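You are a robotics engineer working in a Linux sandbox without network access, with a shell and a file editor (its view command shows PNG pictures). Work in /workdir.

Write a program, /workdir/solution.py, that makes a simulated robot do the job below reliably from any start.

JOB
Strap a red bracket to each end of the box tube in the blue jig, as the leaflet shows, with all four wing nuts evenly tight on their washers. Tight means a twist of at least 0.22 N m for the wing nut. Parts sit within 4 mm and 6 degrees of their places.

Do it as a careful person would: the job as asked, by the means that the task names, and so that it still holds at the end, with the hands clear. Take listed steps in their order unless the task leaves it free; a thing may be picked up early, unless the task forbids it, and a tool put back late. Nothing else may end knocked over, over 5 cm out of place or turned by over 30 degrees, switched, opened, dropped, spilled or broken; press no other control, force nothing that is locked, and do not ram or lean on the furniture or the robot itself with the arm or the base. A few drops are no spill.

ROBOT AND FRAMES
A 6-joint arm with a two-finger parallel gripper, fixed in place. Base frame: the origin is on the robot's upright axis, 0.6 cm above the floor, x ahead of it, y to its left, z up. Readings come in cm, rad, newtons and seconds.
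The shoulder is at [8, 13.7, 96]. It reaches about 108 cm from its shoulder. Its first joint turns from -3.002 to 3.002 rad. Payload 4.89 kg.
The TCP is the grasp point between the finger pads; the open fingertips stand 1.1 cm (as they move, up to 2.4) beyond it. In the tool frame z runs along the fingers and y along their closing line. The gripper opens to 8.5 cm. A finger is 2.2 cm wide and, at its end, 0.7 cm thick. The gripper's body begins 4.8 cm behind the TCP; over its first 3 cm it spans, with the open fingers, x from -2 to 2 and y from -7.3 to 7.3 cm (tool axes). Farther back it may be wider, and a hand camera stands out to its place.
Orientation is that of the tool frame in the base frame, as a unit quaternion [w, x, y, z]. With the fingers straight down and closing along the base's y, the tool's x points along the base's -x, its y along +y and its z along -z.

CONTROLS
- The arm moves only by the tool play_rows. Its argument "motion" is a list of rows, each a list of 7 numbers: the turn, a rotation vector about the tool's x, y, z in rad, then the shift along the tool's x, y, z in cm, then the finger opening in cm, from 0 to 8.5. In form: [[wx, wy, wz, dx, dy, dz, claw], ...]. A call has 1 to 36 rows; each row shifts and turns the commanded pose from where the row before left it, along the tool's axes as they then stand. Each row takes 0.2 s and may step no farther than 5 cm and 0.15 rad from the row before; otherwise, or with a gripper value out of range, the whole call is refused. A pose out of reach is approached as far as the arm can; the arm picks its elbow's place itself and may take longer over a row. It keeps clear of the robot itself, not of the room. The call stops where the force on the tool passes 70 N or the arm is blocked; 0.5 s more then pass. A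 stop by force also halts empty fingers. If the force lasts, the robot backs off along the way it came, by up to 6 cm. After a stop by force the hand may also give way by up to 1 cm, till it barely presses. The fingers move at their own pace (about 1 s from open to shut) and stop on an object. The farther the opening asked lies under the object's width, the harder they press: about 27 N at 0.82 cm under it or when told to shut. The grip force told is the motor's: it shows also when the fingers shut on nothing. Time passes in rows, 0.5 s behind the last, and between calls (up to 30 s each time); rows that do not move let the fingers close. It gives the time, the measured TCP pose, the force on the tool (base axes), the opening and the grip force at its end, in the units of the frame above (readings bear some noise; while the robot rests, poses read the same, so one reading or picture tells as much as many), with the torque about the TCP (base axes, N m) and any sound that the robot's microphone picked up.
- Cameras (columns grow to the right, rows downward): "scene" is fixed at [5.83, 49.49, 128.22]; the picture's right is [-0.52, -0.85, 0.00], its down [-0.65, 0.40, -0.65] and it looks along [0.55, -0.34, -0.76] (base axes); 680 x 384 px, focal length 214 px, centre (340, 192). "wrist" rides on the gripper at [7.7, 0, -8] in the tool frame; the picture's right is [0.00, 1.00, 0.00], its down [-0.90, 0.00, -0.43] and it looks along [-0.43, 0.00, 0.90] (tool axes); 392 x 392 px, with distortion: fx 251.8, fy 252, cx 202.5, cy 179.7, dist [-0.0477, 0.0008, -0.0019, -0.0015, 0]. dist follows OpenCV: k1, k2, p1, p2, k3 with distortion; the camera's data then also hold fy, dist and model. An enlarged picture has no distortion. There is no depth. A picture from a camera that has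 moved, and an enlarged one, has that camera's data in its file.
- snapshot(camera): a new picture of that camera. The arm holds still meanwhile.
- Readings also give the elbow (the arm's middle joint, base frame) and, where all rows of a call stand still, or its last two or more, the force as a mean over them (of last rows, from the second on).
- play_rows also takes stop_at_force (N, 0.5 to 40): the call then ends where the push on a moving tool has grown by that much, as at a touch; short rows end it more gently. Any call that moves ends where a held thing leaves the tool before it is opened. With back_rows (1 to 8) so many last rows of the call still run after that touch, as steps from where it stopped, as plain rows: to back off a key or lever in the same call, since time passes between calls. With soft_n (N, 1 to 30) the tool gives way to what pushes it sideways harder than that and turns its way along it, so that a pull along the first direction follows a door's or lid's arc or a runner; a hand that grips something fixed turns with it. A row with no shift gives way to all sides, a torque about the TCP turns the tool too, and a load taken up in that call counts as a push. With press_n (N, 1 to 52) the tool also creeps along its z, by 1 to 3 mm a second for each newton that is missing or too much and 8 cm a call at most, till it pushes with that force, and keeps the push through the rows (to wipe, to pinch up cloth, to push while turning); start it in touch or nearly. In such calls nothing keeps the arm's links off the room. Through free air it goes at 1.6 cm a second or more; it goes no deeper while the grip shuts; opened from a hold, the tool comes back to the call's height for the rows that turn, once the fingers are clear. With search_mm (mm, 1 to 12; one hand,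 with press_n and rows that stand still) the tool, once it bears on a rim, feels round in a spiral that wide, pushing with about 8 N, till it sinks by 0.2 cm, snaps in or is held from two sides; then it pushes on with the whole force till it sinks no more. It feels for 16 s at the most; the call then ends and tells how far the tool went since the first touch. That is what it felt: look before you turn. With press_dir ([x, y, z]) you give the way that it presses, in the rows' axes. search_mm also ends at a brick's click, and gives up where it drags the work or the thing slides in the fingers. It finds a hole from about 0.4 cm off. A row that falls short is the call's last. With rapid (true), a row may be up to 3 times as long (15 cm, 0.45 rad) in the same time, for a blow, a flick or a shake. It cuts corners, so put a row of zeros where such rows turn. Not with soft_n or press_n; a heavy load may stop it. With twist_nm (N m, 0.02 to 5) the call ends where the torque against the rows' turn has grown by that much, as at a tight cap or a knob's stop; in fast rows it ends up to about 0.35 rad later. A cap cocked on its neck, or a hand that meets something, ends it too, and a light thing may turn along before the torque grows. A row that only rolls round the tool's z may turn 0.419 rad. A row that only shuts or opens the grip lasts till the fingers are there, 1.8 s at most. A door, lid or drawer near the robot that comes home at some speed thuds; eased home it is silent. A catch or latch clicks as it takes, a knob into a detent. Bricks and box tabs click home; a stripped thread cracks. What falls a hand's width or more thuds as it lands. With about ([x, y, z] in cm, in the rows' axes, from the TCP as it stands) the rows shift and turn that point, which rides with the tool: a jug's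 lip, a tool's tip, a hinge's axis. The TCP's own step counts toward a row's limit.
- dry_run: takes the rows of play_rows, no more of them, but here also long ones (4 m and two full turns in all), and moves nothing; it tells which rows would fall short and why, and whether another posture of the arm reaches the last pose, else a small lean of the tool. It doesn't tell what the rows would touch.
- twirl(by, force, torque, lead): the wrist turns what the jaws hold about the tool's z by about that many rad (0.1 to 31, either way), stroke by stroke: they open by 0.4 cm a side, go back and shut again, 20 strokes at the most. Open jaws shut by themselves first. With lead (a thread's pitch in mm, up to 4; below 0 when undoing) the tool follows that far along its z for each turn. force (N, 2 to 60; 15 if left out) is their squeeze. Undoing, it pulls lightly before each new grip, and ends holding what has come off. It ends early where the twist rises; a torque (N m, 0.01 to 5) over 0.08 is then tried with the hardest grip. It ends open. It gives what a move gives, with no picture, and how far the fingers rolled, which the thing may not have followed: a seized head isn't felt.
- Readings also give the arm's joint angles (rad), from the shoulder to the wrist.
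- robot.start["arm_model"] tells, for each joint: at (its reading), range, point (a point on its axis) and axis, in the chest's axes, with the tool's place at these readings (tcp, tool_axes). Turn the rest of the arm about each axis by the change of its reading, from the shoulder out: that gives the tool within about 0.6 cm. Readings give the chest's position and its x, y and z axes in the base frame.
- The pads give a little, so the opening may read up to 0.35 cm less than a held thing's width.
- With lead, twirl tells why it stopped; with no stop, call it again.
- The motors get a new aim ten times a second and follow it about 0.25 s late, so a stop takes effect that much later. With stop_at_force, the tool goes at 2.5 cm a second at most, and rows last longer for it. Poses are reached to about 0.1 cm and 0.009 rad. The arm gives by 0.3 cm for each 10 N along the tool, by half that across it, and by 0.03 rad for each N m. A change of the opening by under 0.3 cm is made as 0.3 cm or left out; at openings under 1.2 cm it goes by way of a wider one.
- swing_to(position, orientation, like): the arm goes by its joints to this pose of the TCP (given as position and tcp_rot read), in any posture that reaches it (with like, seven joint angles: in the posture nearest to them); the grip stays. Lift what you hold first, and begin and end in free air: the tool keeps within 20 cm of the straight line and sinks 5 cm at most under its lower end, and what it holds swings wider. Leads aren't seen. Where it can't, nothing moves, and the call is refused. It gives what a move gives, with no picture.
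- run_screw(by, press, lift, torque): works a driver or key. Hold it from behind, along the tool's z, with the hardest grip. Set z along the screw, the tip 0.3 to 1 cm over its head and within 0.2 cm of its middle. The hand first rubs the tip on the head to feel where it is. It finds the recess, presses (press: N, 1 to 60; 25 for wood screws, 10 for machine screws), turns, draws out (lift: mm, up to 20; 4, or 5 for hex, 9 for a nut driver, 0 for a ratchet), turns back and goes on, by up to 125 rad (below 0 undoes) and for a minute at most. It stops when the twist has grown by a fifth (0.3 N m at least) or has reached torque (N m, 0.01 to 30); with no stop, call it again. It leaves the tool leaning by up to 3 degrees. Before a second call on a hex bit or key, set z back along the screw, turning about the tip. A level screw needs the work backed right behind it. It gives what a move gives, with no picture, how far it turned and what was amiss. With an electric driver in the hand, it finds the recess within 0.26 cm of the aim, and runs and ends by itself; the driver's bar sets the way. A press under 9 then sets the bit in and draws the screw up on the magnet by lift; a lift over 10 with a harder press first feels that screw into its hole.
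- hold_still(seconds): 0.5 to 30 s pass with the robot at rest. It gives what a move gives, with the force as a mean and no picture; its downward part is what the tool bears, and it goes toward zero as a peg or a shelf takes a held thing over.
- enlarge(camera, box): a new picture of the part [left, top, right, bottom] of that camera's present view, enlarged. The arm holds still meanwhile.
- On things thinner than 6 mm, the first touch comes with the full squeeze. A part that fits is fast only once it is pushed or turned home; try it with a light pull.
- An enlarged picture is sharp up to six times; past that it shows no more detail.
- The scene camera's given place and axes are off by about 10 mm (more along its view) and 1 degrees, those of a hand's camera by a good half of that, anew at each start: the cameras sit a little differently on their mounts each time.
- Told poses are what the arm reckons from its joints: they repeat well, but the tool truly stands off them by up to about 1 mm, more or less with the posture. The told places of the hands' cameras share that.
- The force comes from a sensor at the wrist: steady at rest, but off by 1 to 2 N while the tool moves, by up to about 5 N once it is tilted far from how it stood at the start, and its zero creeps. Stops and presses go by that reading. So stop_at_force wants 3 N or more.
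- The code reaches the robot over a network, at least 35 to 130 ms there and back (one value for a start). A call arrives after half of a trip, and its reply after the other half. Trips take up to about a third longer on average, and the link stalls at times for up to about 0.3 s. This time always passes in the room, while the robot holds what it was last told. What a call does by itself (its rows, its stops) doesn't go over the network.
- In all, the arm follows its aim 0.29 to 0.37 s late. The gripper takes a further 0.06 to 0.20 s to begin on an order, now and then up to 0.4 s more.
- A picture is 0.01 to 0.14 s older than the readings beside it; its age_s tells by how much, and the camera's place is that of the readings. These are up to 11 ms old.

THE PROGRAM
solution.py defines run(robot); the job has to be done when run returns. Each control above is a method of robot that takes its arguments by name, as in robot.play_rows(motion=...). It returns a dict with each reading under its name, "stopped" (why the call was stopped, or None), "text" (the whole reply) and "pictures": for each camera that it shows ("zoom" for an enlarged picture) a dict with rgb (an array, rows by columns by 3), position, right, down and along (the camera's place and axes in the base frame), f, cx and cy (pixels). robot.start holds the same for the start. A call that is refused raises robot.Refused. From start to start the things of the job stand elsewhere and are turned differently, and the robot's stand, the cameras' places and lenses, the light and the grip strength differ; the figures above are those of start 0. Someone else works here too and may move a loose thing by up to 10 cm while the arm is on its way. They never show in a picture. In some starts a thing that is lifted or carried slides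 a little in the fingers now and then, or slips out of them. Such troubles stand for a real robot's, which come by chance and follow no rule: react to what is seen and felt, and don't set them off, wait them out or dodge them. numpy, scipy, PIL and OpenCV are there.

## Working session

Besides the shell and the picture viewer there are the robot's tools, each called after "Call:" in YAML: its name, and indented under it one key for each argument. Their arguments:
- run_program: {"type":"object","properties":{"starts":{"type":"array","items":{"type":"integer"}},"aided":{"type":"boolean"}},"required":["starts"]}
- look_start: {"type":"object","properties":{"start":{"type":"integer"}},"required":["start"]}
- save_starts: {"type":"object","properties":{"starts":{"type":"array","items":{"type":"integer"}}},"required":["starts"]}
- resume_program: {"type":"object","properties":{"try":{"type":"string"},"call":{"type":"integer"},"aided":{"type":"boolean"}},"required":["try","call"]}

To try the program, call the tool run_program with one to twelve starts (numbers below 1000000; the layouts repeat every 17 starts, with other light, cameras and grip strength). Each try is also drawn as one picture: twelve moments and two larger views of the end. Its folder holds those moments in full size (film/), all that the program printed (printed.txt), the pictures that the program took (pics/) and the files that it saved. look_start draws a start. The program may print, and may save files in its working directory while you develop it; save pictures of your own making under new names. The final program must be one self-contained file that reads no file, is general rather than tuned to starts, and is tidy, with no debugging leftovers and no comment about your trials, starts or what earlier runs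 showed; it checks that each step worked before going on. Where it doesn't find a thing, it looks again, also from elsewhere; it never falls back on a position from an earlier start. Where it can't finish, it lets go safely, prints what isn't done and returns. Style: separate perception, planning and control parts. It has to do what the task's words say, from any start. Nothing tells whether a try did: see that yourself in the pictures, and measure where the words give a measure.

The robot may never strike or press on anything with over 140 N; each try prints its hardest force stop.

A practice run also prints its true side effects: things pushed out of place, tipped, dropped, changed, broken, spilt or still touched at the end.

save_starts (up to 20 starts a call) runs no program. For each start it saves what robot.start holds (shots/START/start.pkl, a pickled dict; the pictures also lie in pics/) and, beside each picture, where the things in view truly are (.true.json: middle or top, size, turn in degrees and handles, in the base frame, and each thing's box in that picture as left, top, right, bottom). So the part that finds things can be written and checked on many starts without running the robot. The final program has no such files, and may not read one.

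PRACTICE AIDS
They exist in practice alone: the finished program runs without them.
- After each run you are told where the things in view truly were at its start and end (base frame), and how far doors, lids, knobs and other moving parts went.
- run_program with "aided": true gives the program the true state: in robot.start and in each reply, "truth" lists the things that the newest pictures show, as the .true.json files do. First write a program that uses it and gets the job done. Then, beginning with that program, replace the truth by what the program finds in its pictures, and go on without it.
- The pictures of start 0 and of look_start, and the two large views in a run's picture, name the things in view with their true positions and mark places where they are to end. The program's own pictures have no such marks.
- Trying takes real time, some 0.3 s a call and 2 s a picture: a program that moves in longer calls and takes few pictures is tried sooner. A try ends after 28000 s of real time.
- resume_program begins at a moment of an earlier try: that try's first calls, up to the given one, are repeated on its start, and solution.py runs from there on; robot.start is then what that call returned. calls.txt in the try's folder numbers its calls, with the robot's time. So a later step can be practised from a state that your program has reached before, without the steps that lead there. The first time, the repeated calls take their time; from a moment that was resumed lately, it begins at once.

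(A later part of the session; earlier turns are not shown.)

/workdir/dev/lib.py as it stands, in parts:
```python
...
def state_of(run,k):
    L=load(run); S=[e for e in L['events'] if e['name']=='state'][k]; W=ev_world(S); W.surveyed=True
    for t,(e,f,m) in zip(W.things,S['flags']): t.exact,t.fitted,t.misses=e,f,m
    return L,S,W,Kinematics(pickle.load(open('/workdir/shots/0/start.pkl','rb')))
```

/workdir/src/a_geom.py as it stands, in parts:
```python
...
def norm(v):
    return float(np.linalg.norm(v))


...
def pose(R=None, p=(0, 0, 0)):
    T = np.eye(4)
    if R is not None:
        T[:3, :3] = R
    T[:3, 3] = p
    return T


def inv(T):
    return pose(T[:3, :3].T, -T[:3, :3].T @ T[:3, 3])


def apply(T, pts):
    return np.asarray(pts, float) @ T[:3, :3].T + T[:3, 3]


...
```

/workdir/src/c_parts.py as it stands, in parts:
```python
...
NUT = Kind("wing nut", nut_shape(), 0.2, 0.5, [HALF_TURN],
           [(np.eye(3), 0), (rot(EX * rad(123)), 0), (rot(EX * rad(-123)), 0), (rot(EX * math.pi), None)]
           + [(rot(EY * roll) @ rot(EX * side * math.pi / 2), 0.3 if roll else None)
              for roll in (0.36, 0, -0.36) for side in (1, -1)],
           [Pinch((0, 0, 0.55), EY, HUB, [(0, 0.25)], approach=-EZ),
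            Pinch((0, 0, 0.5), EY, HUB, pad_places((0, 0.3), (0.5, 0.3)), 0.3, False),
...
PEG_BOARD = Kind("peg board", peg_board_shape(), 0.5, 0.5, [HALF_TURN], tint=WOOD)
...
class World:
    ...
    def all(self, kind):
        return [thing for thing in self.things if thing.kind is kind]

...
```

```bash
cd /workdir && cat src/i2_handle.py src/j_job.py
```

```text
class Handler:
    """Picks things up and puts them down."""

    GENTLY = np.array([-0.22, 0.1, 0.42, 0.74])     # the steps in which the fingers squeeze a thin rim

    def __init__(self, pilot, eye):
        self.pilot, self.eye, self.arm, self.world = pilot, eye, pilot.arm, pilot.world
        self.last = None        # the thing taken last
        self.origin = None      # the tool's pose as it took that thing
        self.width = 0.0        # the fingers' opening on that thing

    def _opening_for(self, tool, width, thing):
        """How far the fingers may open around a thing without meeting anything else."""
        others = self.world.obstacles(thing)[1:]
        least = min(0.2, finger_boxes(width + Grasps.PLAY).at(tool).clearance(others) - 0.01)
        return next(min(8.5, width + play) for play in (1.8, 1.4, 1.0, 0.75, Grasps.PLAY)
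                    if finger_boxes(width + play).at(tool).clearance(others) > least)

    def _standoff(self, tool, opening):
        """A pose from which the open hand can go straight to the tool pose."""
        space = Space(self.arm.kin, self.world.obstacles(), opening)
        return shifted(tool, 5 * space.way_out(tool, -tool[:3, 2], unit(EZ - tool[:3, 1] * tool[2, 1])))

    def pick(self, thing, hop, exactly):
        """Takes a thing and lifts it. With exactly, it has to sit in the fingers as planned."""
        arm, tool = self.arm, thing.pose @ hop.grasp
        opening = self._opening_for(tool, hop.width, thing)
        thing.misses.append(tool)
        if not self.pilot.travel(self._standoff(tool, opening)):
            arm.grip(opening)
            if not self.pilot.travel(self._standoff(tool, opening)):
                raise Setback(f"no clear way to the {thing.kind.name}")
        self.world.disturb(thing.boxes, 0.6)
        if len(thing.misses) == 1 and not self._still_there(thing):
            raise Setback(f"the {thing.kind.name} has been moved")
        arm.grip(opening)
        low = finger_boxes(hop.width).at(tool).lowest() - self.world.floor(thing.middle, thing) < 0.2
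        tool = self._reach_round(thing, tool, low)
        self._squeeze(thing, hop.width, low)
        DEV("gripped", arm.opening, "of", hop.width, arm.squeeze, "F", arm.force, "off", (inv(tool) @ arm.pose)[:3, 3])  # DEV
        if not self._has_got(thing, hop.width, low, exactly):
            arm.grip(opening)
            raise Setback(f"the fingers did not get the {thing.kind.name}")
        off = (inv(tool) @ arm.pose)[:3, 3] * (1, 0, 1)
        self.pilot.held, self.pilot.hold = thing, shifted(inv(hop.grasp), -off)
        self.last, self.origin, self.width = thing, arm.pose, arm.opening
        if (hop.tips and self._tip_up(thing)) or self._lift(hop.sag):
            raise Setback(f"the {thing.kind.name} is caught on something")
        self.check_hold(exactly)

    def _has_got(self, thing, width, low, exactly):
        """Whether the opening tells of a sound grip. A washer that is taken off the floor stays in only by two flats."""
        opening = self.arm.opening
        if thing.kind is WASHER and low and width > 2 and len(thing.misses) < 9:
            return abs(opening - WASHER_FLATS) < 0.028
        return opening > self.arm.claw + 0.12 and (not exactly or -0.2 - 0.15 * thing.kind.round < opening - width < 0.14)

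    def _lift(self, sag):
        """Lifts the held thing, aslant if something hangs over the hand. Tells if something got in the way."""
        arm = self.arm
        way = self.pilot.space().way_out(arm.aim, EZ, -arm.aim[:3, 2])
        return arm.feel(shifted(arm.aim, 1.4 * way), 25, 0.0) or bool(arm.line(shifted(arm.aim, (2.6 + sag) * way), 1.5))

    def _squeeze(self, thing, width, low):
        """Shuts the fingers on a thing; step by step, where they have only a thin rim to hold."""
        for asked in width - self.GENTLY if thing.kind is WASHER or (low and width > 2) else []:
            self.arm.grip(asked)
        if thing.kind is not WASHER:
            self.arm.grip(0)

    def _tip_up(self, thing):
        """Turns the held thing upright where it lies. Tells if something got in the way."""
        arm, hold = self.arm, self.pilot.hold
        poses = thing.kind.tipped_up(arm.pose @ hold, eased(16))
        stopped = arm.play([T @ inv(hold) for T in poses], stop_at_force=25)
        self.origin = arm.pose
        return bool(stopped)

    def _still_there(self, thing):
        picture, screens = self.eye.frame(apply(thing.pose, thing.shape.corners)), self.world.obstacles(thing)[1:]
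        T, score = fit(thing.shape, thing.pose, [picture], NEAR, FLAT, screens)
        DEV_fit("last look", thing, T, score, [picture], self.world)  # DEV
        hidden = picture.edges(thing.shape, thing.pose, screens)[1].sum() < 20
        across = norm(np.cross(apply(T, thing.shape.middle) - thing.middle, unit(thing.middle - picture.eye)))
        return hidden or (score > 0.7 * thing.kind.sure and across < 0.26)

    def _reach_round(self, thing, tool, low):
        """Brings the open fingers round a thing; if it lies low, they feel for the floor. Gives the pose taken.

        On a washer they have to scrape along the floor.
        """
        arm = self.arm
        if low:
            height = finger_boxes(arm.claw).at(tool).lowest() - self.world.floor(thing.middle, thing)
            touched = arm.feel(shifted(tool, 0.3 * EZ), slow=0.1) or arm.feel(shifted(tool, -(height + 0.3) * EZ), 3.0, 1.0)
            short = (arm.pose[2, 3] - tool[2, 3] + height) * touched
            DEV("touch floor", touched, short, "height", height)  # DEV
            if short < 0.2 or short < height + 0.1:
                tool = shifted(tool, short * (short < 0.2) * EZ)
                arm.line(shifted(tool, -0.08 * (thing.kind is WASHER) * EZ))
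                return tool
        elif not arm.feel(tool) or gap(arm.pose, tool)[0] < 0.15:
            return tool
        raise Setback(f"the fingers met something on their way round the {thing.kind.name}")

    def holding(self):
        return self.arm.opening > max(self.arm.claw + 0.12, 0.3 * self.width)

    def check_hold(self, exactly):
        """Makes sure that the thing is still held. With exactly, looks how it sits: it may have slid or swung."""
        thing, arm = self.pilot.held, self.arm
        if not self.holding():
            raise Setback(f"the {thing.kind.name} slipped out of the fingers")
        if exactly:
            picture = self.eye.frame(apply(arm.pose @ self.pilot.hold, thing.shape.corners), 0.9)
            pinch = picture.tool @ pose(None, EZ * (fingertip(arm.opening) - 0.4))
            thing.pose = picture.tool @ self.pilot.hold
            T, score = fit_in_hand(thing, picture, pinch)
            DEV_fit("in hand", thing, T, score, [picture], self.world, pinch)  # DEV
            DEV("weight", arm.force[2], arm.squeeze)  # DEV
            if score < 0.9 * thing.kind.sure:
                raise Setback(f"the {thing.kind.name} does not sit in the fingers as it should")
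            thing.pose, self.pilot.hold = T, inv(picture.tool) @ T

    def bring(self, target, height, exactly):
        """Carries the held thing to that height over a target pose."""
        arm, pilot, over = self.arm, self.pilot, shifted(target, height * EZ)
        tool = over @ inv(pilot.hold)
        if not any(pilot.travel(shifted(tool, above * EZ)) for above in (0, 2, 4)):
            raise Setback(f"no clear way for the {pilot.held.kind.name}")
        for _ in range(3):
            self.check_hold(exactly)
            tool = over @ inv(pilot.hold)
            if Space(arm.kin, self.world.obstacles(pilot.held), arm.opening).clearance(tool) < 0.1:
                raise Setback(f"the {pilot.held.kind.name} has swung too far in the fingers")
            shift, turn = gap(arm.aim, tool)
            if exactly or shift > 0.5:
                arm.settle(tool)
            if shift < 0.5 and turn < 0.06:
                break

    def offers(self, play):
        """Offsets with which to offer a part to its seat; its place is least sure across the closing line."""
        along = unit(self.arm.pose[:3, 1] * (1, 1, 0))
        steps = ((0, 0), (1, 0), (-1, 0), (0, 0.9), (0, -0.9), (2, 0), (-2, 0), (3, 0), (-3, 0))
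        return [play * (a * np.cross(along, EZ) + b * along) for a, b in steps]

    def lower(self, target, force, beyond, slow):
        """Lowers the held thing until it bears on something; gives its height over the target then."""
        self.arm.feel(shifted(target, -beyond * EZ) @ inv(self.pilot.hold), force, slow)
        height = (self.arm.pose @ self.pilot.hold)[2, 3] - target[2, 3]
        DEV("height", height, "lateral", ((self.arm.pose @ self.pilot.hold)[:3, 3] - target[:3, 3]) @ self.world.jig[:3, :2], "F", self.arm.force, self.arm.torque, self.arm.opening)  # DEV
        if not self.holding():
            raise Setback(f"the {self.pilot.held.kind.name} was pushed out of the fingers")
        return height

    def lay(self, hop):
        """Puts the held thing down in the open."""
        self.bring(hop.target, 2.5 + hop.sag, False)
        self.arm.feel(shifted(self.arm.aim, -(4 + hop.sag) * EZ), 4.0, 2.3)
        self.pilot.held.misses.clear()
        self.pilot.held.halts.append(hop.target)
        self.release()

    def insert(self, target, seat):
        """Lowers the held thing into its seat and lets go."""
        self.bring(target, seat.entry, True)
        height = None
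        for offset in self.offers(seat.play):
            if height is not None:
                height = max(height, 0.6) + 0.5
                self.arm.line(shifted(target, offset + height * EZ) @ inv(self.pilot.hold))
                self.check_hold(True)
                self.arm.settle(shifted(target, offset + height * EZ) @ inv(self.pilot.hold))
            beyond = 0.0 if seat.drop else 0.4 + Arm.GIVE * seat.push
            height = self.lower(shifted(target, offset), seat.push, beyond, seat.entry)
            if (height < 0.22 and self._is_level(target)) if seat.drop else height < 0.4:
                return self.release()
        raise Setback(f"the {seat.name} would not go into its place")

    def _is_level(self, target):
        """Whether the held thing has come down evenly; one that has met a bolt's tip swings in the fingers."""
        self.check_hold(True)
        thing = self.pilot.held
        corners = apply(thing.pose, thing.shape.corners)
        return corners[:, 2].max() - apply(target, thing.shape.corners)[:, 2].max() < 0.28 + 0.04 * thing.shape.radius

    def release(self):
        """Lets go and draws the hand back."""
        thing, arm = self.pilot.held, self.arm
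        thing.pose, self.pilot.held = arm.pose @ self.pilot.hold, None
        self.world.disturb(thing.boxes, 0.4)
        arm.grip(self._opening_for(arm.pose, arm.opening + 0.1, thing))
        self.withdraw()

    def withdraw(self):
        self.arm.line(self._standoff(self.arm.pose, self.arm.opening), 1.5)

    def recover(self):
        """After a setback: puts back what the hand holds, notes what it has lost, and gets it clear."""
        arm, pilot, thing = self.arm, self.pilot, self.pilot.held
        arm.rest(1.0)
        arm.aim = arm.pose
        self.world.disturb(hand_boxes(arm.opening).at(arm.pose), 1.5)
        if thing is not None and self.holding():
            if gap(arm.pose, self.origin)[0] > 2:
                arm.line(shifted(arm.aim, 2 * EZ), 1.0)
                pilot.travel(shifted(self.origin, 3 * EZ))
            arm.feel(shifted(arm.aim, EZ * (self.world.bench - arm.aim[2, 3])), 5.0, 50)
            self.release()
        elif thing is not None:
            T, pilot.held = arm.pose @ pilot.hold, None
            middle = apply(T, thing.shape.middle)
            thing.pose = thing.shape.resting(T[:3, :3], middle, self.world.floor(middle, thing))
            self.world.disturb(thing.boxes, 6.0)
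        if pilot.space().clearance(arm.aim) < 1:
            self.withdraw()


# ======================================================================
# The job
# ======================================================================

def sight_jig(arm, eye):
    """The jig's rough pose from the fixed camera or, failing that, from the hand's as the hand turns on the spot."""
    def pictures():
        yield Picture(arm.robot.start["pictures"]["scene"])
        for turn in (0, 1.3, -2.6):
            arm.line(turned(arm.aim, EZ * turn))
            yield eye.take()

    for picture in pictures():
        T, score = fit_jig(picture, blue_patches(picture))
        if score > 0.3:
            return upright_jig(T)
    raise Impasse("the blue jig was not found")


class Job:
    """Takes the leaflet's steps in their order, and checks each of them."""

    TRIES = 24      # how often a step is taken up at most

    def __init__(self, robot, seats):
        self.seats, self.troubles, self.upset = seats, (Setback, robot.Refused), False
        self.arm = Arm(robot)
        eye = Eye(self.arm)
        self.world = World(sight_jig(self.arm, eye))
        self.pilot, self.planner = Pilot(self.arm, self.world), Planner(self.arm.kin, self.world)
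        self.scout, self.handler = Scout(self.pilot, eye), Handler(self.pilot, eye)
        self.wrench = Wrench(self.handler)

    def do(self):
        try:
            self.prepare()
            if not self.persist(self.advance, self.TRIES * len(self.seats)):
                raise Impasse("there were too many setbacks")
            self.persist(self.inspect, 2)
        finally:
            self.persist(self.stand_back, 3)

    def persist(self, step, tries):
        """Repeats a step, clearing up after setbacks, until it tells that it is done. Tells if it came to that."""
        for _ in range(tries):
            try:
                if self.upset:
                    self.handler.recover()
                    self.upset = False
                DEV_state(self)  # DEV
                if step():
                    return True
            except self.troubles as trouble:
                print(f"Setback: {trouble}.")
                DEV("SETBACK", trouble)  # DEV
                self.upset = True
        return False

    def prepare(self):
        if not self.persist(self.scout.get_bearings, 3):
            raise Impasse("the workplace could not be surveyed")
        passed = []
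        self.persist(lambda: self.clear_nut(passed), self.TRIES)

    def clear_nut(self, passed):
        """A step towards having no loose nut on the jig, next to it or among the straps. Tells if none is left."""
        world = self.world
        zone = Boxes.join([JIG.boxes.at(world.jig).grown(2.5), *(strap.boxes for strap in world.loose(STRAP))])

        def in_the_way(nut):
            return nut in world.near(zone, 2.5) and not any(gap(nut.pose, halt)[0] < 2.5 for halt in nut.halts)

        nuts = [nut for nut in world.all(NUT) if in_the_way(nut) and passed.count(nut) < 4]
        if not nuts:
            return True
        nut = self.scout.locate(min(nuts, key=passed.count))
        passed.append(nut)
        if in_the_way(nut):
            reserved = [spot for strap in world.loose(STRAP)[:1] for spot in self.planner.free_spots(strap, 1)]
            self.shift(nut, self.planner.hop_to_stand(nut, reserved))
            self.scout.locate(nut)
        return False

    def advance(self):
        """Does the next thing that the assembly needs. Tells if it needs nothing more."""
        seat = self.next_seat()
        if seat is None:
            return self.tighten_round()
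        DEV("=====", seat.name, self.arm.reply["time_s"])  # DEV
        seat.tries += 1
        if seat.tries > self.TRIES:
            raise Impasse(f"the {seat.name} could not be put in place")
        self.fill(seat)
        return False

    def next_seat(self):
        """The first seat that lacks its part. Parts that later ones hold in place are not checked again."""
        for stage in sorted({seat.stage for seat in self.seats}, reverse=True):
            if any([self.is_filled(seat) for seat in self.seats if seat.stage == stage]):
                break
        return next((seat for seat in self.seats if seat.part is None), None)

    def is_filled(self, seat):
        """Whether a seat has its part; it is looked at anew if it may have been disturbed."""
        part = seat.part
        if part and not part.exact:
            height = part.pose[2, 3]
            if not (self.scout.examine(part, 0.8) and seat.takes(part, self.world)):
                part.fitted, part.exact, seat.part = False, False, None
            elif part.kind is NUT:
                part.pose[2, 3] = height    # the count of its turns is finer than the pictures
        return seat.part is not None

    def fill(self, seat):
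        """A step towards having a part in this seat."""
        world = self.world
        if seat.kind not in (STRAP, TUBE) and not seat.strap(world).exact:
            self.scout.examine(seat.strap(world), 0.8)
        thing = self.fetch(seat)
        if not seat.takes(thing, world):
            hop = self.plan(thing, seat)
            if hop is None or not hop.last:
                return self.shift(thing, hop)
            self.handler.pick(thing, hop, True)
            if thing.kind is NUT:
                self.wrench.start(hop.target, seat)
            else:
                self.handler.insert(hop.target, seat)
                self.scout.examine(thing)
        if thing.exact and seat.takes(thing, world):
            seat.part, thing.fitted = thing, True
            if thing.kind is NUT:
                self.wrench.run_down(thing)

    def fetch(self, seat):
        """A loose part for a seat, looked at closely: one that is in it already, the one last handled, or the nearest."""
        world = self.world
        loose = world.loose(seat.kind) or [self.scout.search(seat.kind)]
        if loose[0] is None:
            raise Impasse(f"no loose {seat.kind.name} was found")
        return self.scout.locate(min(loose, key=lambda thing: (
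            not seat.takes(thing, world), thing is not self.handler.last, norm(thing.middle - seat.aim(world)[:3, 3]))))

    def plan(self, thing, seat):
        """The next hop of a thing on its way to a seat; None if there is none, or if such hops keep failing."""
        planner, goals = self.planner, seat.goals(self.world)
        if len(thing.misses) % 4 == 3 and thing.kind is not WASHER:
            return None
        if thing.kind is NUT:
            return planner.next_hop(thing, goals, []) or planner.hop_to_stand(thing)
        return (planner.next_hop(thing, goals, planner.free_spots(thing, 3))
                or planner.next_hop(thing, goals, planner.free_spots(thing, 8)))

    def shift(self, thing, hop):
        """Takes a thing to a halt in the open; without a planned hop, by a rough grasp."""
        hop = hop or self.planner.rough_hop(thing)
        if hop is None:
            self.world.disturb(thing.boxes, 6.0, (thing.kind, *BOARDS))
            thing.misses.clear()
            raise Setback(f"there is no way to get hold of the {thing.kind.name}")
        self.handler.pick(thing, hop, False)
        self.handler.lay(hop)

    def tighten_round(self):
        """Gives each nut a little more, so that the brackets stay level. Tells if all have twice proved tight."""
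        nuts = [seat.part for seat in self.seats if seat.kind is NUT]
        for pair in (nuts[:1:-1], nuts[:2]):
            if min(nut.proofs for nut in pair) < 2:
                for nut in pair:
                    self.wrench.tighten(nut)
        self.wrench.leave()
        return min(nut.proofs for nut in nuts) >= 2

    def inspect(self):
        """Looks whether the brackets, and with them all that they clamp, have kept their places under the tightening."""
        for seat in self.seats:
            if seat.kind is BRACKET and seat.part:
                seat.part.exact = False
                self.is_filled(seat)
        return True

    def stand_back(self):
        """Puts down what the hand may still hold, and takes it clear of the work."""
        self.handler.recover()
        return self.scout.view(self.world.jig[:3, 3], (36, 44), (70, 55), (0, 40, -40))


def shortcomings(seats):
    """What is left undone, in words."""
    return ([f"the {seat.name} is not in its place" for seat in seats if seat.part is None]
            + [f"the {seat.name} is not tight" for seat in seats if seat.kind is NUT and seat.part and seat.part.proofs < 2])


def run(robot):
    seats = leaflet_seats()
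    try:
        Job(robot, seats).do()
    except (Impasse, Setback, robot.Refused) as trouble:
        print(f"Stopped: {trouble}.")
    finally:
        undone = shortcomings(seats)
        print(f"Not done: {'; '.join(undone)}." if undone else "Both brackets are strapped on, and all four wing nuts are tight.")
```

```bash
cd /workdir && cat src/h_arm.py src/i1_scout.py; cat dev/lib.py | head -80
```

```text
# ======================================================================
# Control: the arm and the hand's camera
# ======================================================================

class Setback(Exception):
    """A step did not work out; it may be tried anew."""


class Impasse(Exception):
    """The job cannot go on."""


class Arm:
    """Moves the tool to poses given in the base frame, and keeps the latest readings."""

    GIVE = 0.03     # cm that the arm yields along the tool for each newton

    def __init__(self, robot):
        self.robot = robot
        self.kin = Kinematics(robot.start)
        self._take(robot.start)
        self.aim, self.claw = self.pose, min(self.opening, 8.5)

    def _take(self, reply):
        w, x, y, z = reply["tcp_rot"]
        self.pose = pose(Rotation.from_quat([x, y, z, w]).as_matrix(), reply["position"])
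        self.force, self.torque = np.array(reply["wrist_force"], float), np.array(reply["torque"], float)
        self.opening, self.squeeze = reply["opening"], reply["finger_force"]
        self.stopped, self.text = reply["stopped"], reply["text"]
        self.reply = reply  # DEV

    def play(self, poses, **options):
        """Leads the tool through the poses, a row each. Gives why it stopped early, or None."""
        for first in range(0, len(poses), 36):
            part = [self.aim, *poses[first:first + 36]]
            steps = [inv(a) @ b for a, b in itertools.pairwise(part)]
            rows = np.array([[*rotvec(D[:3, :3]), *D[:3, 3], self.claw] for D in steps])
            rapid = not options and np.linalg.norm(rows[:, :3], axis=1).max() > 0.148
            self._take(self.robot.play_rows(motion=rows.round(6).tolist(), **({"rapid": True} if rapid else options)))
            self.aim = self.pose if self.stopped else part[-1]
            if self.stopped:
                break
            if "press_n" in options:
                crept = apply(inv(self.aim), self.pose[:3, 3]) * ((1, 1, 1) if "search_mm" in options else EZ)
                self.aim = self.aim @ pose(None, crept - EZ * self.GIVE * (self.force @ self.aim[:3, 2]))
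        return self.stopped

    def follow(self, poses):
        """Goes along a route that should be free."""
        if self.play(poses) or gap(self.pose, poses[-1])[0] > 1.5:
            self.aim = self.pose
            raise Setback(f"a move was cut short ({self.stopped})")
        self.aim = blend(self.aim, self.pose, 0.5)

    def line(self, T, step=2.5, **options):
        shift, turn = gap(self.aim, T)
        return self.play([blend(self.aim, T, s) for s in eased(max(shift / step, turn / 0.1))], **options)

    def settle(self, T):
        """Goes to a pose close by, and makes up for what the first move leaves."""
        self.line(T)
        for _ in range(2):
            shift, turn = gap(T, self.pose)
            if shift > 0.07 or turn > 0.008:
                self.aim = self.pose
                self.line(T)

    def feel(self, T, force=4.0, slow=0.7):
        """Goes straight to T, the last of the way slowly, unless it touches something first. Tells if it did.

        A jolt can pass for a touch, so only a stop that comes twice at the same place counts.
        """
        start, last = self.aim, -1.0
        length = gap(start, T)[0]
        for _ in range(6):
            done = (self.aim - start)[:3, 3] @ unit((T - start)[:3, 3])
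            if done < last + 0.06:
                break
            marks, last = [done], done
            while marks[-1] < length - 1e-6:
                brisk = len(marks) > (4 if done else 1) and marks[-1] + 0.4 < length - slow
                marks.append(min(length, marks[-1] + (0.4 if brisk else 0.12)))
            if len(marks) < 2 or not self.play([blend(start, T, m / length) for m in marks[1:]], stop_at_force=force):
                return False
        return True

    def grip(self, opening):
        self.claw = float(np.clip(opening, 0, 8.5))
        self.play([self.aim] * 2)

    def rest(self, seconds=0.5):
        self._take(self.robot.hold_still(seconds=seconds))


class Eye:
    """The camera on the hand."""

    def __init__(self, arm):
        self.arm = arm
        shot = arm.robot.snapshot(camera="wrist")["pictures"]["wrist"]
        self.whole = Picture(shot)
        self.told_mount = inv(arm.pose) @ self.whole.told
        self.correction = np.eye(4)

    @property
    def mount(self):
        return self.told_mount @ self.correction

    def take(self, middle=None, half=185.0):
        """A picture of the square around a pixel of the whole view."""
        half = float(np.clip(half, 33, 185))
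        u, v = np.clip(self.whole.size / 2 if middle is None else middle, half, self.whole.size - half).tolist()
        box = [int(u - half), int(v - half), int(u + half), int(v + half)]
        picture = Picture(self.arm.robot.enlarge(camera="wrist", box=box)["pictures"]["zoom"], self.correction)
        picture.tool = picture.told @ inv(self.told_mount)
        opening = self.arm.opening
        picture.hand = Boxes.join([finger_boxes(opening).grown(0.08), knuckle_boxes(opening).grown(0.1)]).at(picture.tool)
        DEV_picture(picture, self)  # DEV
        return picture

    def frame(self, points, border=1.0):
        """A picture that just holds these points with a border (cm) around them."""
        self.whole.camera = self.arm.pose @ self.mount
        uv = np.clip(self.whole.project(points), 0, self.whole.size)
        half = np.ptp(uv, axis=0).max() / 2 + border * self.whole.pixels_per_cm(points.mean(0))
        return self.take((uv.min(0) + uv.max(0)) / 2, half)


class Pilot:
    """Takes the hand, and the thing it holds, about the workplace without touching anything."""

    def __init__(self, arm, world):
        self.arm, self.world = arm, world
        self.held, self.hold = None, None

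    def space(self):
        world = self.world
        unknown = [] if world.surveyed else [World.UNSURVEYED.at(world.jig)]
        load = None if self.held is None else self.held.shape.boxes.at(self.hold)
        return Space(self.arm.kin, Boxes.join([world.obstacles(self.held), *unknown]), self.arm.opening, load)

    def travel(self, T):
        """Goes to a tool pose; tells if there was a clear way."""
        step, height = (4.5, 7) if self.held is None else (3.0, 3 if self.held.kind.small else 7)
        for pace, berth in ((1.0, 1.5), (0.5, 0.5)):
            route = self.space().route(self.arm.aim, T, pace * step, self.world.bench + height, berth)
            if route is not None:
                self.arm.follow(route + route[-1:])
                return True
        return False


class Scout:
    """Carries the camera to where it is needed, and keeps what is known of the workplace up to date."""

    STATIONS = ((-43, -5), (-43, 15), (-20, 15), (-20, -7), (3, -7), (3, 15), (25, 15), (25, -7))

    def __init__(self, pilot, eye):
        self.pilot, self.eye, self.arm, self.world = pilot, eye, pilot.arm, pilot.world

    def view(self, target, distances, elevations, azimuths, suits=lambda eye: True):
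        """Aims the camera at a point; angles are in degrees, azimuths against the jig's y. Tells if it could."""
        if self.arm.opening < 8 and Space(self.arm.kin, self.world.obstacles(), 8.5).clearance(self.arm.aim) > 0.5:
            self.arm.grip(8.5)
        ahead = azimuth(self.world.jig[:3, 1])
        poses = self.pilot.space().viewpoints(self.eye.mount, target, distances, np.radians(elevations),
                                              ahead + np.radians(azimuths), self.arm.aim)
        return any(suits((T @ self.eye.mount)[:3, 3]) and self.pilot.travel(T) for T in poses)

    def overviews(self, targets, distance, elevation, turn):
        """A whole picture of each of these points."""
        return [self.eye.take() for target in targets
                if any(self.view(target, distance + np.array([0, 6, 12]), elevation - np.array([0, 10, 20]), turn + np.array(sides))
                       for sides in ([0], [25, -25, 50, -50]))]

    def close_ups(self, thing, count, border, elevations=(62, 45)):
        """Pictures of a thing from well separated sides that leave it in open view."""
        middle, pictures = thing.middle, []
        points = apply(thing.pose, thing.shape.points[::7])
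        screens, distance = self.world.obstacles(thing)[1:], 14 + 1.5 * thing.shape.radius

        def suits(eye, apart, shown):
            return (all(angle_between(eye - middle, p.eye - middle) > rad(apart) for p in pictures)
                    and np.mean(screens.entry(eye, points) > 0.99) >= shown)

        for apart, shown in ((42, 0.9), (35, 0.7), (35, 0.4), (25, 0.0)):
            while len(pictures) < count and self.view(
                    middle, (distance, distance + 7), np.add(elevations, 0 if pictures else 9), range(-180, 180, 30),
                    lambda eye: suits(eye, apart, shown)):
                pictures.append(self.eye.frame(points, border))
        return pictures

    def get_bearings(self):
        """Finds out exactly where the jig is, how the camera sits on the hand, and what lies where."""
        world = self.world
        world.things, world.surveyed = [], False
        for picture in self.overviews([world.jig[:3, 3]], 36, 75, 0):
            world.jig = upright_jig(fit_jig(picture, [*blue_patches(picture), world.jig])[0])
        ring = ((65, 0), (38, 0), (38, 80), (65, 130), (95, 90), (95, 0), (95, -90), (65, -130), (38, -80))
        of_jig = [self.eye.take() for elevation, turn in ring
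                  if self.view(world.jig[:3, 3], (23, 27, 32), (elevation, 0.7 * elevation + 20), [turn])]
        for reach in ((1.6, 1.2, 0.8, 0.5), (0.8, 0.5), ()):
            self._calibrate(of_jig, reach, None)
        pictures = of_jig + self.overviews(self._stations(), 36, 78, 0) + self.overviews([apply(world.jig, (0, 24, 10))], 45, 38, 0)
        world.things.append(Thing(LEAFLET, find_leaflet(pictures, world)))
        for kind, count in STOCK.items():
            for T in itertools.islice(candidates(kind, pictures, world, False), count):
                world.things.append(Thing(kind, T))
        world.surveyed = True
        before = world.jig
        self._calibrate(of_jig, (), self._touch_plate())
        for thing in world.things:
            thing.pose = world.jig @ inv(before) @ thing.pose
        for kind, count in STOCK.items():
            self._take_stock(kind, count, pictures)
        return True

    def _take_stock(self, kind, count, pictures):
        """Looks closely at what seemed to be such things, and for those that are missing."""
        world = self.world
        doubtful = [thing for thing in world.all(kind) if not self.examine(thing, 0.9)]
        world.things = [thing for thing in world.things if thing not in doubtful]
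        near = [board.middle for board in world.all(PEG_BOARD) if kind is WASHER] + [None]
        while len(world.all(kind)) < count:
            if not (self._pick_out(kind, pictures, 0.9) or self.search(kind, near[0], 2)):
                return world.things.extend(doubtful if kind in BOARDS else [])

    def _stations(self):
        return apply(self.world.jig, [(x, y, 0) for x, y in self.STATIONS])

    def _touch_plate(self):
        """The height of the jig's plate by a touch where it is bare, or None."""
        over = self.world.jig @ pose(frame_zx(-EZ, -EY), (0, 0, fingertip(0)))
        spots = [over @ pose(None, (x, y, 0)) for x in (0, -4, 4) for y in (0, -1.5, 1.5)]
        others = Boxes.join([thing.boxes for thing in self.world.things])
        self.arm.grip(0)
        for spot in sorted(spots, key=lambda T: -min(6.0, others.distance(T[:3, 3])[0]))[::3]:
            if self.pilot.travel(shifted(spot, 3 * EZ)):
                touched = self.arm.feel(shifted(spot, -0.8 * EZ), slow=1.6)
                height = self.arm.pose[2, 3] - fingertip(0)
                self.arm.line(shifted(spot, 7 * EZ))
                DEV("touch", height - self.world.jig[2, 3])  # DEV
                if touched and abs(height - self.world.jig[2, 3]) < 0.5:
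                    return height
        return None

    def _calibrate(self, pictures, reach, height):
        fits = [(p, *fit(JIG, self.world.jig, [p], (*reach, 0.3, 0.2, 0.1))) for p in pictures]
        best = max((score for _, _, score in fits), default=0)
        sightings = [(p, T) for p, T, score in fits if score > max(0.25, 0.7 * best)]
        if len(sightings) < 3:
            raise Setback("the jig could not be made out")
        self.eye.correction, self.world.jig = calibrate(sightings, height)
        DEV("calibrate", [round(s, 2) for _, _, s in fits], self.eye.correction[:3, 3], self.world.jig[:3, 3])  # DEV
        for picture in pictures:
            picture.camera = picture.told @ self.eye.correction

    def examine(self, thing, strictness=1.0):
        """Finds a thing's exact pose near where it is thought to be. Tells if it is there."""
        for _ in range(2):
            pictures = self.close_ups(thing, 3, 1.5)
            T, score = recognise(thing, pictures, self.world)
            DEV_fit("examine", thing, thing.pose if T is None else T, score, pictures, self.world)  # DEV
            if score < 0.7 * strictness * thing.kind.sure:
                return False
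            shift, turn = thing.kind.miss(T, thing.pose)
            if shift > 0.4 or turn > 0.3:
                thing.misses.clear()
            thing.exact = score > strictness * thing.kind.sure
            if thing.exact or not thing.fitted:
                thing.pose = T
            if shift < 1.3:
                break
        return thing.exact

    def search(self, kind, near=None, rounds=4):
        """Looks for such a thing that is not among the known ones: round a place, then all over. None if in vain."""
        looks = [(self._stations(), 34, 80, [0], 1.0), (self._stations(), 28, 62, [60, -60], 0.85),
                 (self._stations(), 27, 85, [20, 160], 0.75)]
        if near is not None:
            looks.insert(0, ([near], 28, 72, [0, 90, -90], 0.9))
        for targets, distance, elevation, turns, strictness in looks[:rounds]:
            pictures = [picture for turn in turns for picture in self.overviews(targets, distance, elevation, turn)]
            thing = self._pick_out(kind, pictures, strictness)
            if thing:
                return thing
        return None

    def _pick_out(self, kind, pictures, strictness):
        """A further thing of this kind that the pictures hint at and a close look bears out, or None."""
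        for T in itertools.islice(candidates(kind, pictures, self.world, True), 5):
            thing = Thing(kind, T)
            self.world.things.append(thing)
            if self.examine(thing, strictness):
                return thing
            self.world.things.remove(thing)
        return None

    def locate(self, thing):
        """The thing, or one like it, with its own pose and those of the loose things beside it known exactly."""
        expected = thing.middle
        if not thing.exact and not self.examine(thing):
            self.world.things.remove(thing)
            kind, thing = thing.kind, self.search(thing.kind, thing.middle, 2)
            if thing is None:
                raise Setback(f"a {kind.name} is not where it was")
        if norm(thing.middle - expected) > 0.6:
            self.world.disturb(thing.boxes, 3.0, BOARDS)
        for other in self.world.near(thing.boxes, 6.0, BOARDS) + self.world.near(thing.boxes, 2.5):
            if not (other.exact or other.fitted or self.examine(other, 0.85)):
                self.world.things.remove(other)
                if not self.search(other.kind, other.middle, 1) and other.kind in BOARDS:
                    self.world.things.append(other)
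        return thing


import pickle,sys,glob,time
for _f in sorted(glob.glob('/workdir/src/*.py')): exec(compile(open(_f).read(),_f,'exec'))
np.set_printoptions(precision=3,suppress=True,linewidth=170)
def draw(pic,items,sc=2,screens=None,label=None):
    im=cv2.resize(pic.rgb[:,:,::-1],None,fx=sc,fy=sc,interpolation=cv2.INTER_CUBIC if sc>=1 else cv2.INTER_AREA)
    for k,(sh,T) in enumerate(items):
        i,w,uv,n=pic.edges(sh,T,screens)
        for p,m in zip((uv+.5)*sc-.5,n):
            t=np.array([m[1],-m[0]])*1.0
            cv2.line(im,tuple(((p-t)*16).round().astype(int)),tuple(((p+t)*16).round().astype(int)),[(0,255,255),(255,0,255),(0,255,0),(255,255,0)][k%4],1,cv2.LINE_AA,4)
    if label: cv2.putText(im,label,(4,14),0,0.45,(0,0,0),3); cv2.putText(im,label,(4,14),0,0.45,(255,255,255),1)
    return im
def sheet(ims,n,out='/workdir/v/a.png'):
    H=max(i.shape[0] for i in ims);W=max(i.shape[1] for i in ims)
    ims=[np.pad(i,((0,H-i.shape[0]),(0,W-i.shape[1]),(0,0))) for i in ims]
    while len(ims)%n: ims.append(ims[0]*0)
    cv2.imwrite(out,np.vstack([np.hstack(ims[i:i+n]) for i in range(0,len(ims),n)]))
def measure(build,P,obs,reach=(0.3,0.2,0.15,0.1,0.07,0.05,0.05),fixed=(),prior=0.15):
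    """obs: list of [picture,T]; each picture has its own free pose. Fits the parameters in P."""
    from scipy.spatial import cKDTree
    keys=[k for k in P if k not in fixed]; P=dict(P)
    for r in reach:
        sh=build(**P); D=[]
        feat=lambda s:np.hstack([s.points,(s.side1+s.side2)*2,np.abs(s.tangents)])
        for k in keys:
            s2=build(**{**P,k:P[k]+1e-3}); d,j=cKDTree(feat(s2)).query(feat(sh))
            dd=s2.points[j]-sh.points; dd-=sh.tangents*(dd*sh.tangents).sum(1)[:,None]; dd/=1e-3; dd[np.linalg.norm(dd,axis=1)>5]=0; D.append(dd)
        D=np.array(D); n=len(keys); N=n+6*len(obs); Js=[];ms=[];ws=[]
        for k,(pic,T) in enumerate(obs):
            i,w,uv,nr=pic.edges(sh,T); mid=apply(T,sh.middle); px=max(2,r*pic.pixels_per_cm(mid))
            m,ds=find_edges(pic,uv,nr,px); pts=apply(T,sh.points[i]); g=edge_gradient(pic,pts,nr)
            J=np.zeros((len(i),N)); J[:,:n]=np.einsum('kpi,pi->pk',D[:,i],g@T[:3,:3]); J[:,n+6*k:n+6*k+3]=np.cross(pts-mid,g); J[:,n+6*k+3:n+6*k+6]=g
            Js.append(J/px);ms.append(m/px);ws.append(w*ds)
        J,m,w0=map(np.concatenate,(Js,ms,ws)); x=np.zeros(N)
        for wd in (1,.6,.4,.3):
            w=w0/(1+((m-J@x)/wd)**2)**2; x=np.linalg.solve(J.T@(J*w[:,None])+np.diag([prior**-2*.3]*n+[1]*(N-n)),J.T@(w*m))
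        for k,v in zip(keys,x): P[k]+=v
        for k,o in enumerate(obs): o[1]=shifted(turned(o[1],x[n+6*k:n+6*k+3],apply(o[1],sh.middle)),x[n+6*k+3:n+6*k+6])
    print({k:round(float(v),3) for k,v in P.items()}); return P
def logpic(e,D=np.eye(4)):
    t,r,p=e; pic=Picture(p,D); w,x,y,z=r['tcp_rot']; pic.tool=pose(Rotation.from_quat([x,y,z,w]).as_matrix(),r['position']); pic.r=r
    pic.hand=Boxes.join([finger_boxes(r['opening']),knuckle_boxes(r['opening'])]).grown(.2).at(pic.tool); return pic
D3=pose(rot([-0.006,-0.007,0.002]),[0.105,-0.352,0.916])
def mkpic(e,D=None):
    rgb=cv2.imdecode(e['png'],1); t=e['told']
    p=Picture(dict(rgb=rgb,along=t[:3,2],right=t[:3,0],position=t[:3,3],f=e['f'],cx=e['centre'][0]+.5,cy=e['centre'][1]+.5))
    p.camera=e['camera'] if D is None else t@D; p.tool=e['tool']; o=e['opening']; p.opening=o
    p.hand=Boxes.join([finger_boxes(o).grown(0.08), knuckle_boxes(o).grown(0.1)]).at(p.tool); return p
def survey_log(s):
    f=[g for k in ('009','010','011') for g in glob.glob(f'/workdir/runs/{k}_start{s}/log.pkl')][0]; L=pickle.load(open(f,'rb'))
    c=[e for e in L['events'] if e['name']=='cal'][0]; L['J'],L['D'],L['mount']=c['J'],c['D'],c['mount']
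    L['things']=list({(t['name'],tuple(t['centre'])):t for v in L['truth'].values() for t in v}.values())
    L['P']=[mkpic(e,c['D']) for e in L['pics']]; return L
def DEV(*a): print(*a)
exec(open('/workdir/dev/truthw.py').read())
KINDS={k.name:k for k in list(globals().values()) if isinstance(k,Kind)}
def load(run):
    return pickle.load(open(sorted(glob.glob(f'/workdir/runs/*{run}/log.pkl'))[-1],'rb'))
def ev_world(e):
    W=World(e['jig']); W.things=[Thing(KINDS[n],T) for n,T in e['world']]; return W
DEV_NAMES={'strap':'black bolt strap','tube':'box tube','bracket':'red angle bracket','washer':'large washer'}
def state_of(run,k):
    L=load(run); S=[e for e in L['events'] if e['name']=='state'][k]; W=ev_world(S); W.surveyed=True
    for t,(e,f,m) in zip(W.things,S['flags']): t.exact,t.fitted,t.misses=e,f,m
    return L,S,W,Kinematics(pickle.load(open('/workdir/shots/0/start.pkl','rb')))
```

```bash
cd /workdir && python - <<'E'
exec(open('dev/lib.py').read())
for k in (1,2,26,27,28,29,30,35):
    L,S,W,kin=state_of('038_start72',k)
    print(k,[(t.kind.name,apply(inv(W.jig),t.middle).round(1).tolist(),round(math.degrees(math.acos(t.pose[2,2]*.9999)))) for t in W.things if t.kind in (NUT,PEG_BOARD)])
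print(W.jig[:3,3],[norm((t.middle-kin.base)) for t in W.all(NUT)],kin.base, kin.upper,kin.fore,kin.link,kin.hand)
E
grep -n "examine wing nut\|examine peg" runs/038_start72/log.txt | tail -5; for s in 52 59 60; do python dev/brief.py 038_start$s; done
```

```text
1 [('peg board', [22.8, 1.9, -0.2], 1), ('wing nut', [29.9, 11.5, -0.1], 123), ('wing nut', [10.5, -16.0, 0.0], 90), ('wing nut', [18.5, -0.8, 1.2], 90)]
2 [('peg board', [22.8, 1.9, -0.2], 1), ('wing nut', [29.9, 11.5, -0.1], 123), ('wing nut', [10.5, -16.0, 0.0], 90), ('wing nut', [0.5, -11.1, 0.2], 1)]
26 [('peg board', [25.0, 2.8, -0.2], 1), ('wing nut', [29.9, 11.5, -0.1], 123), ('wing nut', [10.5, -16.0, 0.0], 90), ('wing nut', [-9.4, 4.2, 7.8], 1)]
27 [('peg board', [25.0, 2.8, -0.2], 1), ('wing nut', [29.9, 11.5, -0.1], 123), ('wing nut', [10.5, -16.0, 0.0], 90), ('wing nut', [-9.4, 4.2, 7.8], 1)]
28 [('peg board', [25.0, 2.8, -0.2], 1), ('wing nut', [29.9, 11.5, -0.1], 123), ('wing nut', [-9.4, 4.2, 7.8], 1), ('wing nut', [0.5, -11.6, 0.4], 25)]
29 [('peg board', [25.0, 2.8, -0.2], 1), ('wing nut', [29.9, 11.5, -0.1], 123), ('wing nut', [-9.4, 4.2, 7.8], 1), ('wing nut', [-9.4, -4.0, 7.8], 1)]
30 [('peg board', [25.0, 2.8, -0.2], 1), ('wing nut', [29.9, 11.5, -0.1], 123), ('wing nut', [-9.4, 4.2, 7.8], 1), ('wing nut', [-9.4, -4.0, 7.8], 1)]
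35 [('peg board', [25.0, 2.8, -0.2], 1), ('wing nut', [30.9, 11.7, -0.1], 123), ('wing nut', [-9.4, 4.2, 7.8], 1), ('wing nut', [-9.4, -4.0, 7.8], 1)]
[62.538 55.698 75.434] [100.27597416466025, 84.30480945089694, 76.21789621905266] [ 6.01  0.   96.01] 42.50087423935427 39.19474709108464 9.951188736722209 24.219602999999996
677:[412|1150] examine peg board 0.85 at [24.99  2.83 -0.2 ] tilt 0.0 moved [0.01 0.01 0.  ] [0. 0. 0.] 
684:[413|1153] examine wing nut 0.61 at [30.9  11.72 -0.11] tilt 123.0 moved [0.03 0.02 0.  ] [ 0.   0.  -0.1] 
686:[416|1159] examine peg board 0.84 at [25.01  2.82 -0.2 ] tilt 0.0 moved [ 0.02 -0.01 -0.  ] [ 0. -0.  0.] 
693:[417|1162] examine wing nut 0.61 at [30.89 11.74 -0.11] tilt 123.0 moved [-0.01  0.02  0.  ] [-0. -0.  0.] 
695:[420|1168] examine peg board 0.84 at [24.99  2.83 -0.2 ] tilt 0.0 moved [-0.02  0.01  0.  ] [-0.  0. -0.] 

0@-1 0s: bracket.80 bracket.84 tube.88 peg board.90 batten board.85 strap.47/92 strap.41/92 washer.83 washer.83 washer.86 washer.84 nut.66/90 nut.65/90 nut.64/90 nut.69/0
1@61 218s: [(30,46,3.8,1.6)] l.66 g3.76 nut.68/0
2@65 259s: [(10,10,3.8,0.7)] l.77 g3.76 nut.68/0
3@69 295s:
4@69 295s: Lstrap [(2,2,0.25,0.3),(42,50,0.78,1.8)] l.49 g0.23
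5@70 332s: Lstrap strap.51/92 [(42,50,0.78,1.8)] l.36 g0.75 h.63 h.63 H0.01 strap.65/0
6@79 392s: Rstrap [(2,2,0.25,0.3),(42,50,0.78,1.8)] l.54 g0.23
7@80 428s: Rstrap strap.51/92 [(42,50,0.78,1.8)] l.41 g0.75 h.60 h.61 H0.15 strap.69/0
8@89 492s: tube [(0,0,4.0,0.2)] l.73 g4.00 h.87 h.81 H0.03 tube.72
9@95 536s: Lbracket strap.62/0 [(0,0,3.8,1.0)] l.91 g3.80 h.90 h.87 H0.01 h.86 bracket.79
10@105 583s: Rbracket strap.65/0 [(0,0,3.8,1.1)] l.91 g3.80 h.88 h.89 H0.04 h.86 bracket.77
11@115 633s: LRwasher strap.63/0 [(0,0,2.4,0.7)] l.90 g2.37 h.88 h.90 H-0.01 h.93 washer.87
12@125 686s: LFwasher strap.63/0 [(0,0,2.4,0.6)] l.87 g2.41 h.82 h.89 H0.04 h.91 washer.86
13@135 737s: RRwasher strap.61/0 [(0,0,2.4,0.6)] l.86 g2.41 h.86 h.86 H0.04 h.89 washer.87
14@145 796s: RFwasher strap.60/0 [(0,0,2.4,0.6)] l.90 g2.41 h.89 h.86 H0.06 h.89 washer.84
15@155 851s: LRnut strap.53/0 [(0,0,1.69,0.6)] l.66 g1.68 h.76 h.77 H0.00 sunk0.090
16@161 952s: LFnut [(0,0,1.69,0.6)] l.66 g1.68 h.80 h.81 H0.00 sunk0.110
17@164 1053s: RRnut strap.57/0 [(6,65,3.76,3.6)] l.63 stopped in row 2: the held thing left the tool; the commanded pose is now the g1.04
18@168 1106s: RRnut nut.66/0 nut.69/0 [(0,0,1.69,0.6)] l.66 g1.68 h.72 h.74 H0.01 sunk0.130
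19@177 1224s: RFnut [(30,3,3.8,0.7),(53,44,3.8,3.0)] l.68 g3.76
20@178 1274s: RFnut nut.64/123 [(53,44,3.8,2.7)] l.71 g3.76
21@182 1324s: RFnut nut.66/0 [(0,0,1.69,0.6)] l.65 g1.68 h.72 h.78 H-0.01 sunk0.100
22@188 1433s: T0.04@0.2 T0.05@0.2 T0.05@0.2 T0.02@0.2
23@188 1501s: T0.33@-0.4 T0.40@-0.4 T0.36@-0.4 T0.45@-0.4
24@188 1566s: T0.47@-0.4 T0.44@-0.4 T0.40@-0.4 T0.37@-0.4
25@188 1610s: T0.38@-0.5 T0.38@-0.4 T0.50@-0.5 T0.40@-0.4
26@188 1656s: bracket.74 bracket.79
27@194 1677s: real 1928.365 cpu 185.860

0@-1 0s: bracket.78 bracket.76 tube.84 peg board.88 batten board.73 strap.59/92 strap.57/92 washer.84 washer.85 washer.86 washer.85 nut.64/90 nut.64/90 nut.19/73 nut.69/113 nut.17/98 nut.09/97 nut.48/97 nut.98/121
1@70 308s: [(40,36,3.8,1.4)] l.72 g3.76 nut.68/0
2@74 371s: [(44,44,3.8,3.8)] l.67 g3.76 nut.66/0
3@78 417s:
4@78 417s: Lstrap [(2,2,0.25,0.3),(42,50,0.78,1.8)] l.25 SETBACK the strap has been moved
5@79 431s: Lstrap strap.51/92 [(2,2,0.25,0.3),(42,50,0.78,1.8)] g0.24
6@82 475s: Lstrap strap.55/92 [(42,50,0.78,1.8)] l.54 g0.76 h.69 h.67 H0.04 strap.66/0
7@91 535s: Rstrap [(2,2,0.25,0.3),(42,50,0.78,1.8)] l.37 g0.24
8@92 572s: Rstrap strap.53/92 [(42,50,0.78,1.9)] l.44 g0.76 h.63 h.70 H0.05 strap.71/0
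9@101 636s: tube [(0,0,4.0,0.2)] l.87 g4.00 h.93 h.78 H-0.01 tube.73
10@107 683s: Lbracket strap.63/0 [(0,0,3.8,0.7)] l.92 g3.79 h.86 h.87 H-0.04 h.86 bracket.81
11@117 731s: Rbracket strap.61/0 [(0,0,3.8,1.4)] l.91 g3.79 h.88 h.86 H0.03 h.84 bracket.83
12@127 783s: LRwasher strap.66/0 [(0,0,2.4,0.5)] l.88 g2.35 h.87 h.90 H0.05 h.93 washer.87
13@137 836s: LFwasher strap.63/0 [(0,0,2.4,0.6)] l.88 g2.33 h.88 h.89 h.88 H-0.01 h.89 washer.85
14@148 892s: RRwasher strap.64/0 [(0,0,2.4,0.5)] l.87 g2.40 h.83 h.88 H0.02 h.92 washer.85
15@158 946s: RFwasher strap.62/0 [(0,0,2.4,0.6)] l.81 g2.33 h.85 h.92 h.91 H0.00 h.92 washer.87
16@169 1001s: LRnut strap.62/0 [(0,0,1.69,0.6)] l.72 g1.68 h.84 h.83 H0.00 sunk0.130
17@175 1119s: LFnut [(0,0,1.69,0.6)] l.68 g1.68 h.79 h.82 H0.02 sunk0.119
18@178 1217s: RRnut strap.61/0 [(20,56,3.8,1.7)] l.69 g3.76
19@182 1265s: RRnut nut.69/0 [(0,0,1.69,0.6)] l.65 g1.68 h.77 h.77 H0.01 sunk0.130
20@188 1382s: RFnut nut.24/88 nut.66/0 [(0,0,3.8,0.2)] l.66 g3.76
21@203 1503s: RFnut nut.69/0 [(0,0,1.69,0.6)] l.72 g1.68 h.83 h.79 H0.01 sunk0.140
22@209 1616s: T0.02@0.2 T0.07@0.2 T0.05@0.2 T0.05@0.2
23@209 1681s: T0.28@-0.5 T0.45@-0.4 T0.32@-0.4 T0.37@-0.4
24@209 1745s: T0.48@-0.5 T0.45@-0.4 T0.41@-0.5 T0.45@-0.5
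25@209 1793s: T0.54@-0.6 T0.41@-0.4 T0.40@-0.5 T0.38@-0.5
26@209 1839s: bracket.80 bracket.79
27@215 1861s: real 2141.825 cpu 336.903

0@-1 0s: bracket.83 bracket.77 tube.85 peg board.89 batten board.78 strap.54/92 strap.39/91 washer.84 washer.85 washer.86 washer.84 nut.71/90 nut.68/90 nut.67/90 nut.72/109
1@61 207s: rough hop wing nut 2.093 [ 0.  0. -1.] l.75 g0.99 nut.68/90
2@65 246s:
3@65 246s: Lstrap [(1,2,0.25,0.7),(42,50,0.78,1.8)] l.22 SETBACK the strap has been moved
4@66 255s: Lstrap strap.53/92 [(2,2,0.25,0.6),(42,50,0.78,1.8)] l.52 g0.24
5@70 297s: Lstrap strap.53/92 [(42,50,0.78,1.8)] l.49 g0.75 h.65 h.64 H-0.02 strap.62/0
6@79 355s: Rstrap [(2,2,0.25,0.3),(42,50,0.78,1.8)] l.50 g0.24 stopped in row 12: the held thing left the tool; the commanded pose is now th SETBACK a move was cut short (stopped in row 12: the held thing left t
7@80 379s: strap.66/0 Rstrap strap.10/121 strap.53/94 [(14,2,0.25,0.4),(42,50,0.78,1.8)] l.43 g0.24
8@93 476s: Rstrap strap.50/92 nut.69/90 [(42,50,0.78,1.8)] l.50 g0.75 h.62 h.65 H-0.01 strap.63/0
9@105 542s: tube [(0,0,4.0,0.2)] l.70 g3.99 h.80 h.81 H0.08 tube.70
10@111 586s: Lbracket strap.63/0 [(0,0,3.8,1.0)] l.90 g3.81 h.89 h.89 H-0.04 h.87 bracket.80
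11@121 635s: Rbracket strap.62/0 [(0,0,3.8,1.2)] l.85 g3.81 h.88 h.88 H-0.00 h.88 bracket.82
12@131 684s: LRwasher strap.66/0 [(0,0,2.4,0.6)] l.86 g2.37 h.86 h.92 H0.07 h.92 washer.87
13@141 734s: LFwasher strap.64/0 [(0,0,2.4,0.7)] l.82 g2.19 h.82 h.90 H0.02 h.93 washer.88
14@151 785s: RRwasher strap.61/0 [(0,0,2.4,0.5)] l.85 g2.40 h.85 h.88 H-0.02 h.92 washer.88
15@161 834s: RFwasher strap.59/0 [(0,0,2.4,0.6)] l.89 g2.40 h.92 h.92 H0.01 h.93 washer.88
16@171 884s: LRnut strap.62/0 [(6,65,3.76,3.3)] l.69 stopped in row 2: the held thing left the tool; the commanded pose is now the g0.00 SETBACK the fingers did not get the wing nut
17@175 915s: LRnut nut.15/98 nut.69/0 [(0,0,1.69,0.6)] l.68 g1.68 h.73 h.81 H-0.02 sunk0.110
18@187 1074s: LFnut [(10,66,3.8,1.9)] l.63 g3.75
19@188 1110s: LFnut nut.67/0 [(0,0,1.69,0.6)] l.62 g1.68 h.74 h.78 H-0.02 sunk0.090
20@194 1213s: RRnut strap.62/0 [(20,56,3.8,1.5)] l.43 SETBACK the wing nut has been moved
21@198 1228s: RRnut nut.71/90 [(6,65,3.76,3.3)] l.71 g3.72
22@202 1270s: RRnut nut.67/0 [(0,0,1.69,0.6)] l.63 g1.68 h.74 h.79 H-0.02 sunk0.110
23@208 1382s: RFnut [(40,36,3.8,1.4)] l.70 g3.75
24@209 1425s: RFnut nut.70/0 [(0,0,1.69,0.6)] l.64 g1.68 h.70 h.78 H-0.02 sunk0.140
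25@215 1532s: T0.01@0.2 T0.03@0.2 T0.01@0.2 T0.03@0.2
26@215 1593s: T0.29@-0.5 T0.40@-0.4 T0.31@-0.4 T0.36@-0.4
27@215 1654s: T0.43@-0.5 T0.40@-0.4 T0.43@-0.5 T0.38@-0.4
28@215 1699s: T0.40@-0.5 T0.47@-0.5 T0.42@-0.5 T0.40@-0.4
29@215 1743s: bracket.79 bracket.82
30@221 1762s: real 2036.201 cpu 247.657
```

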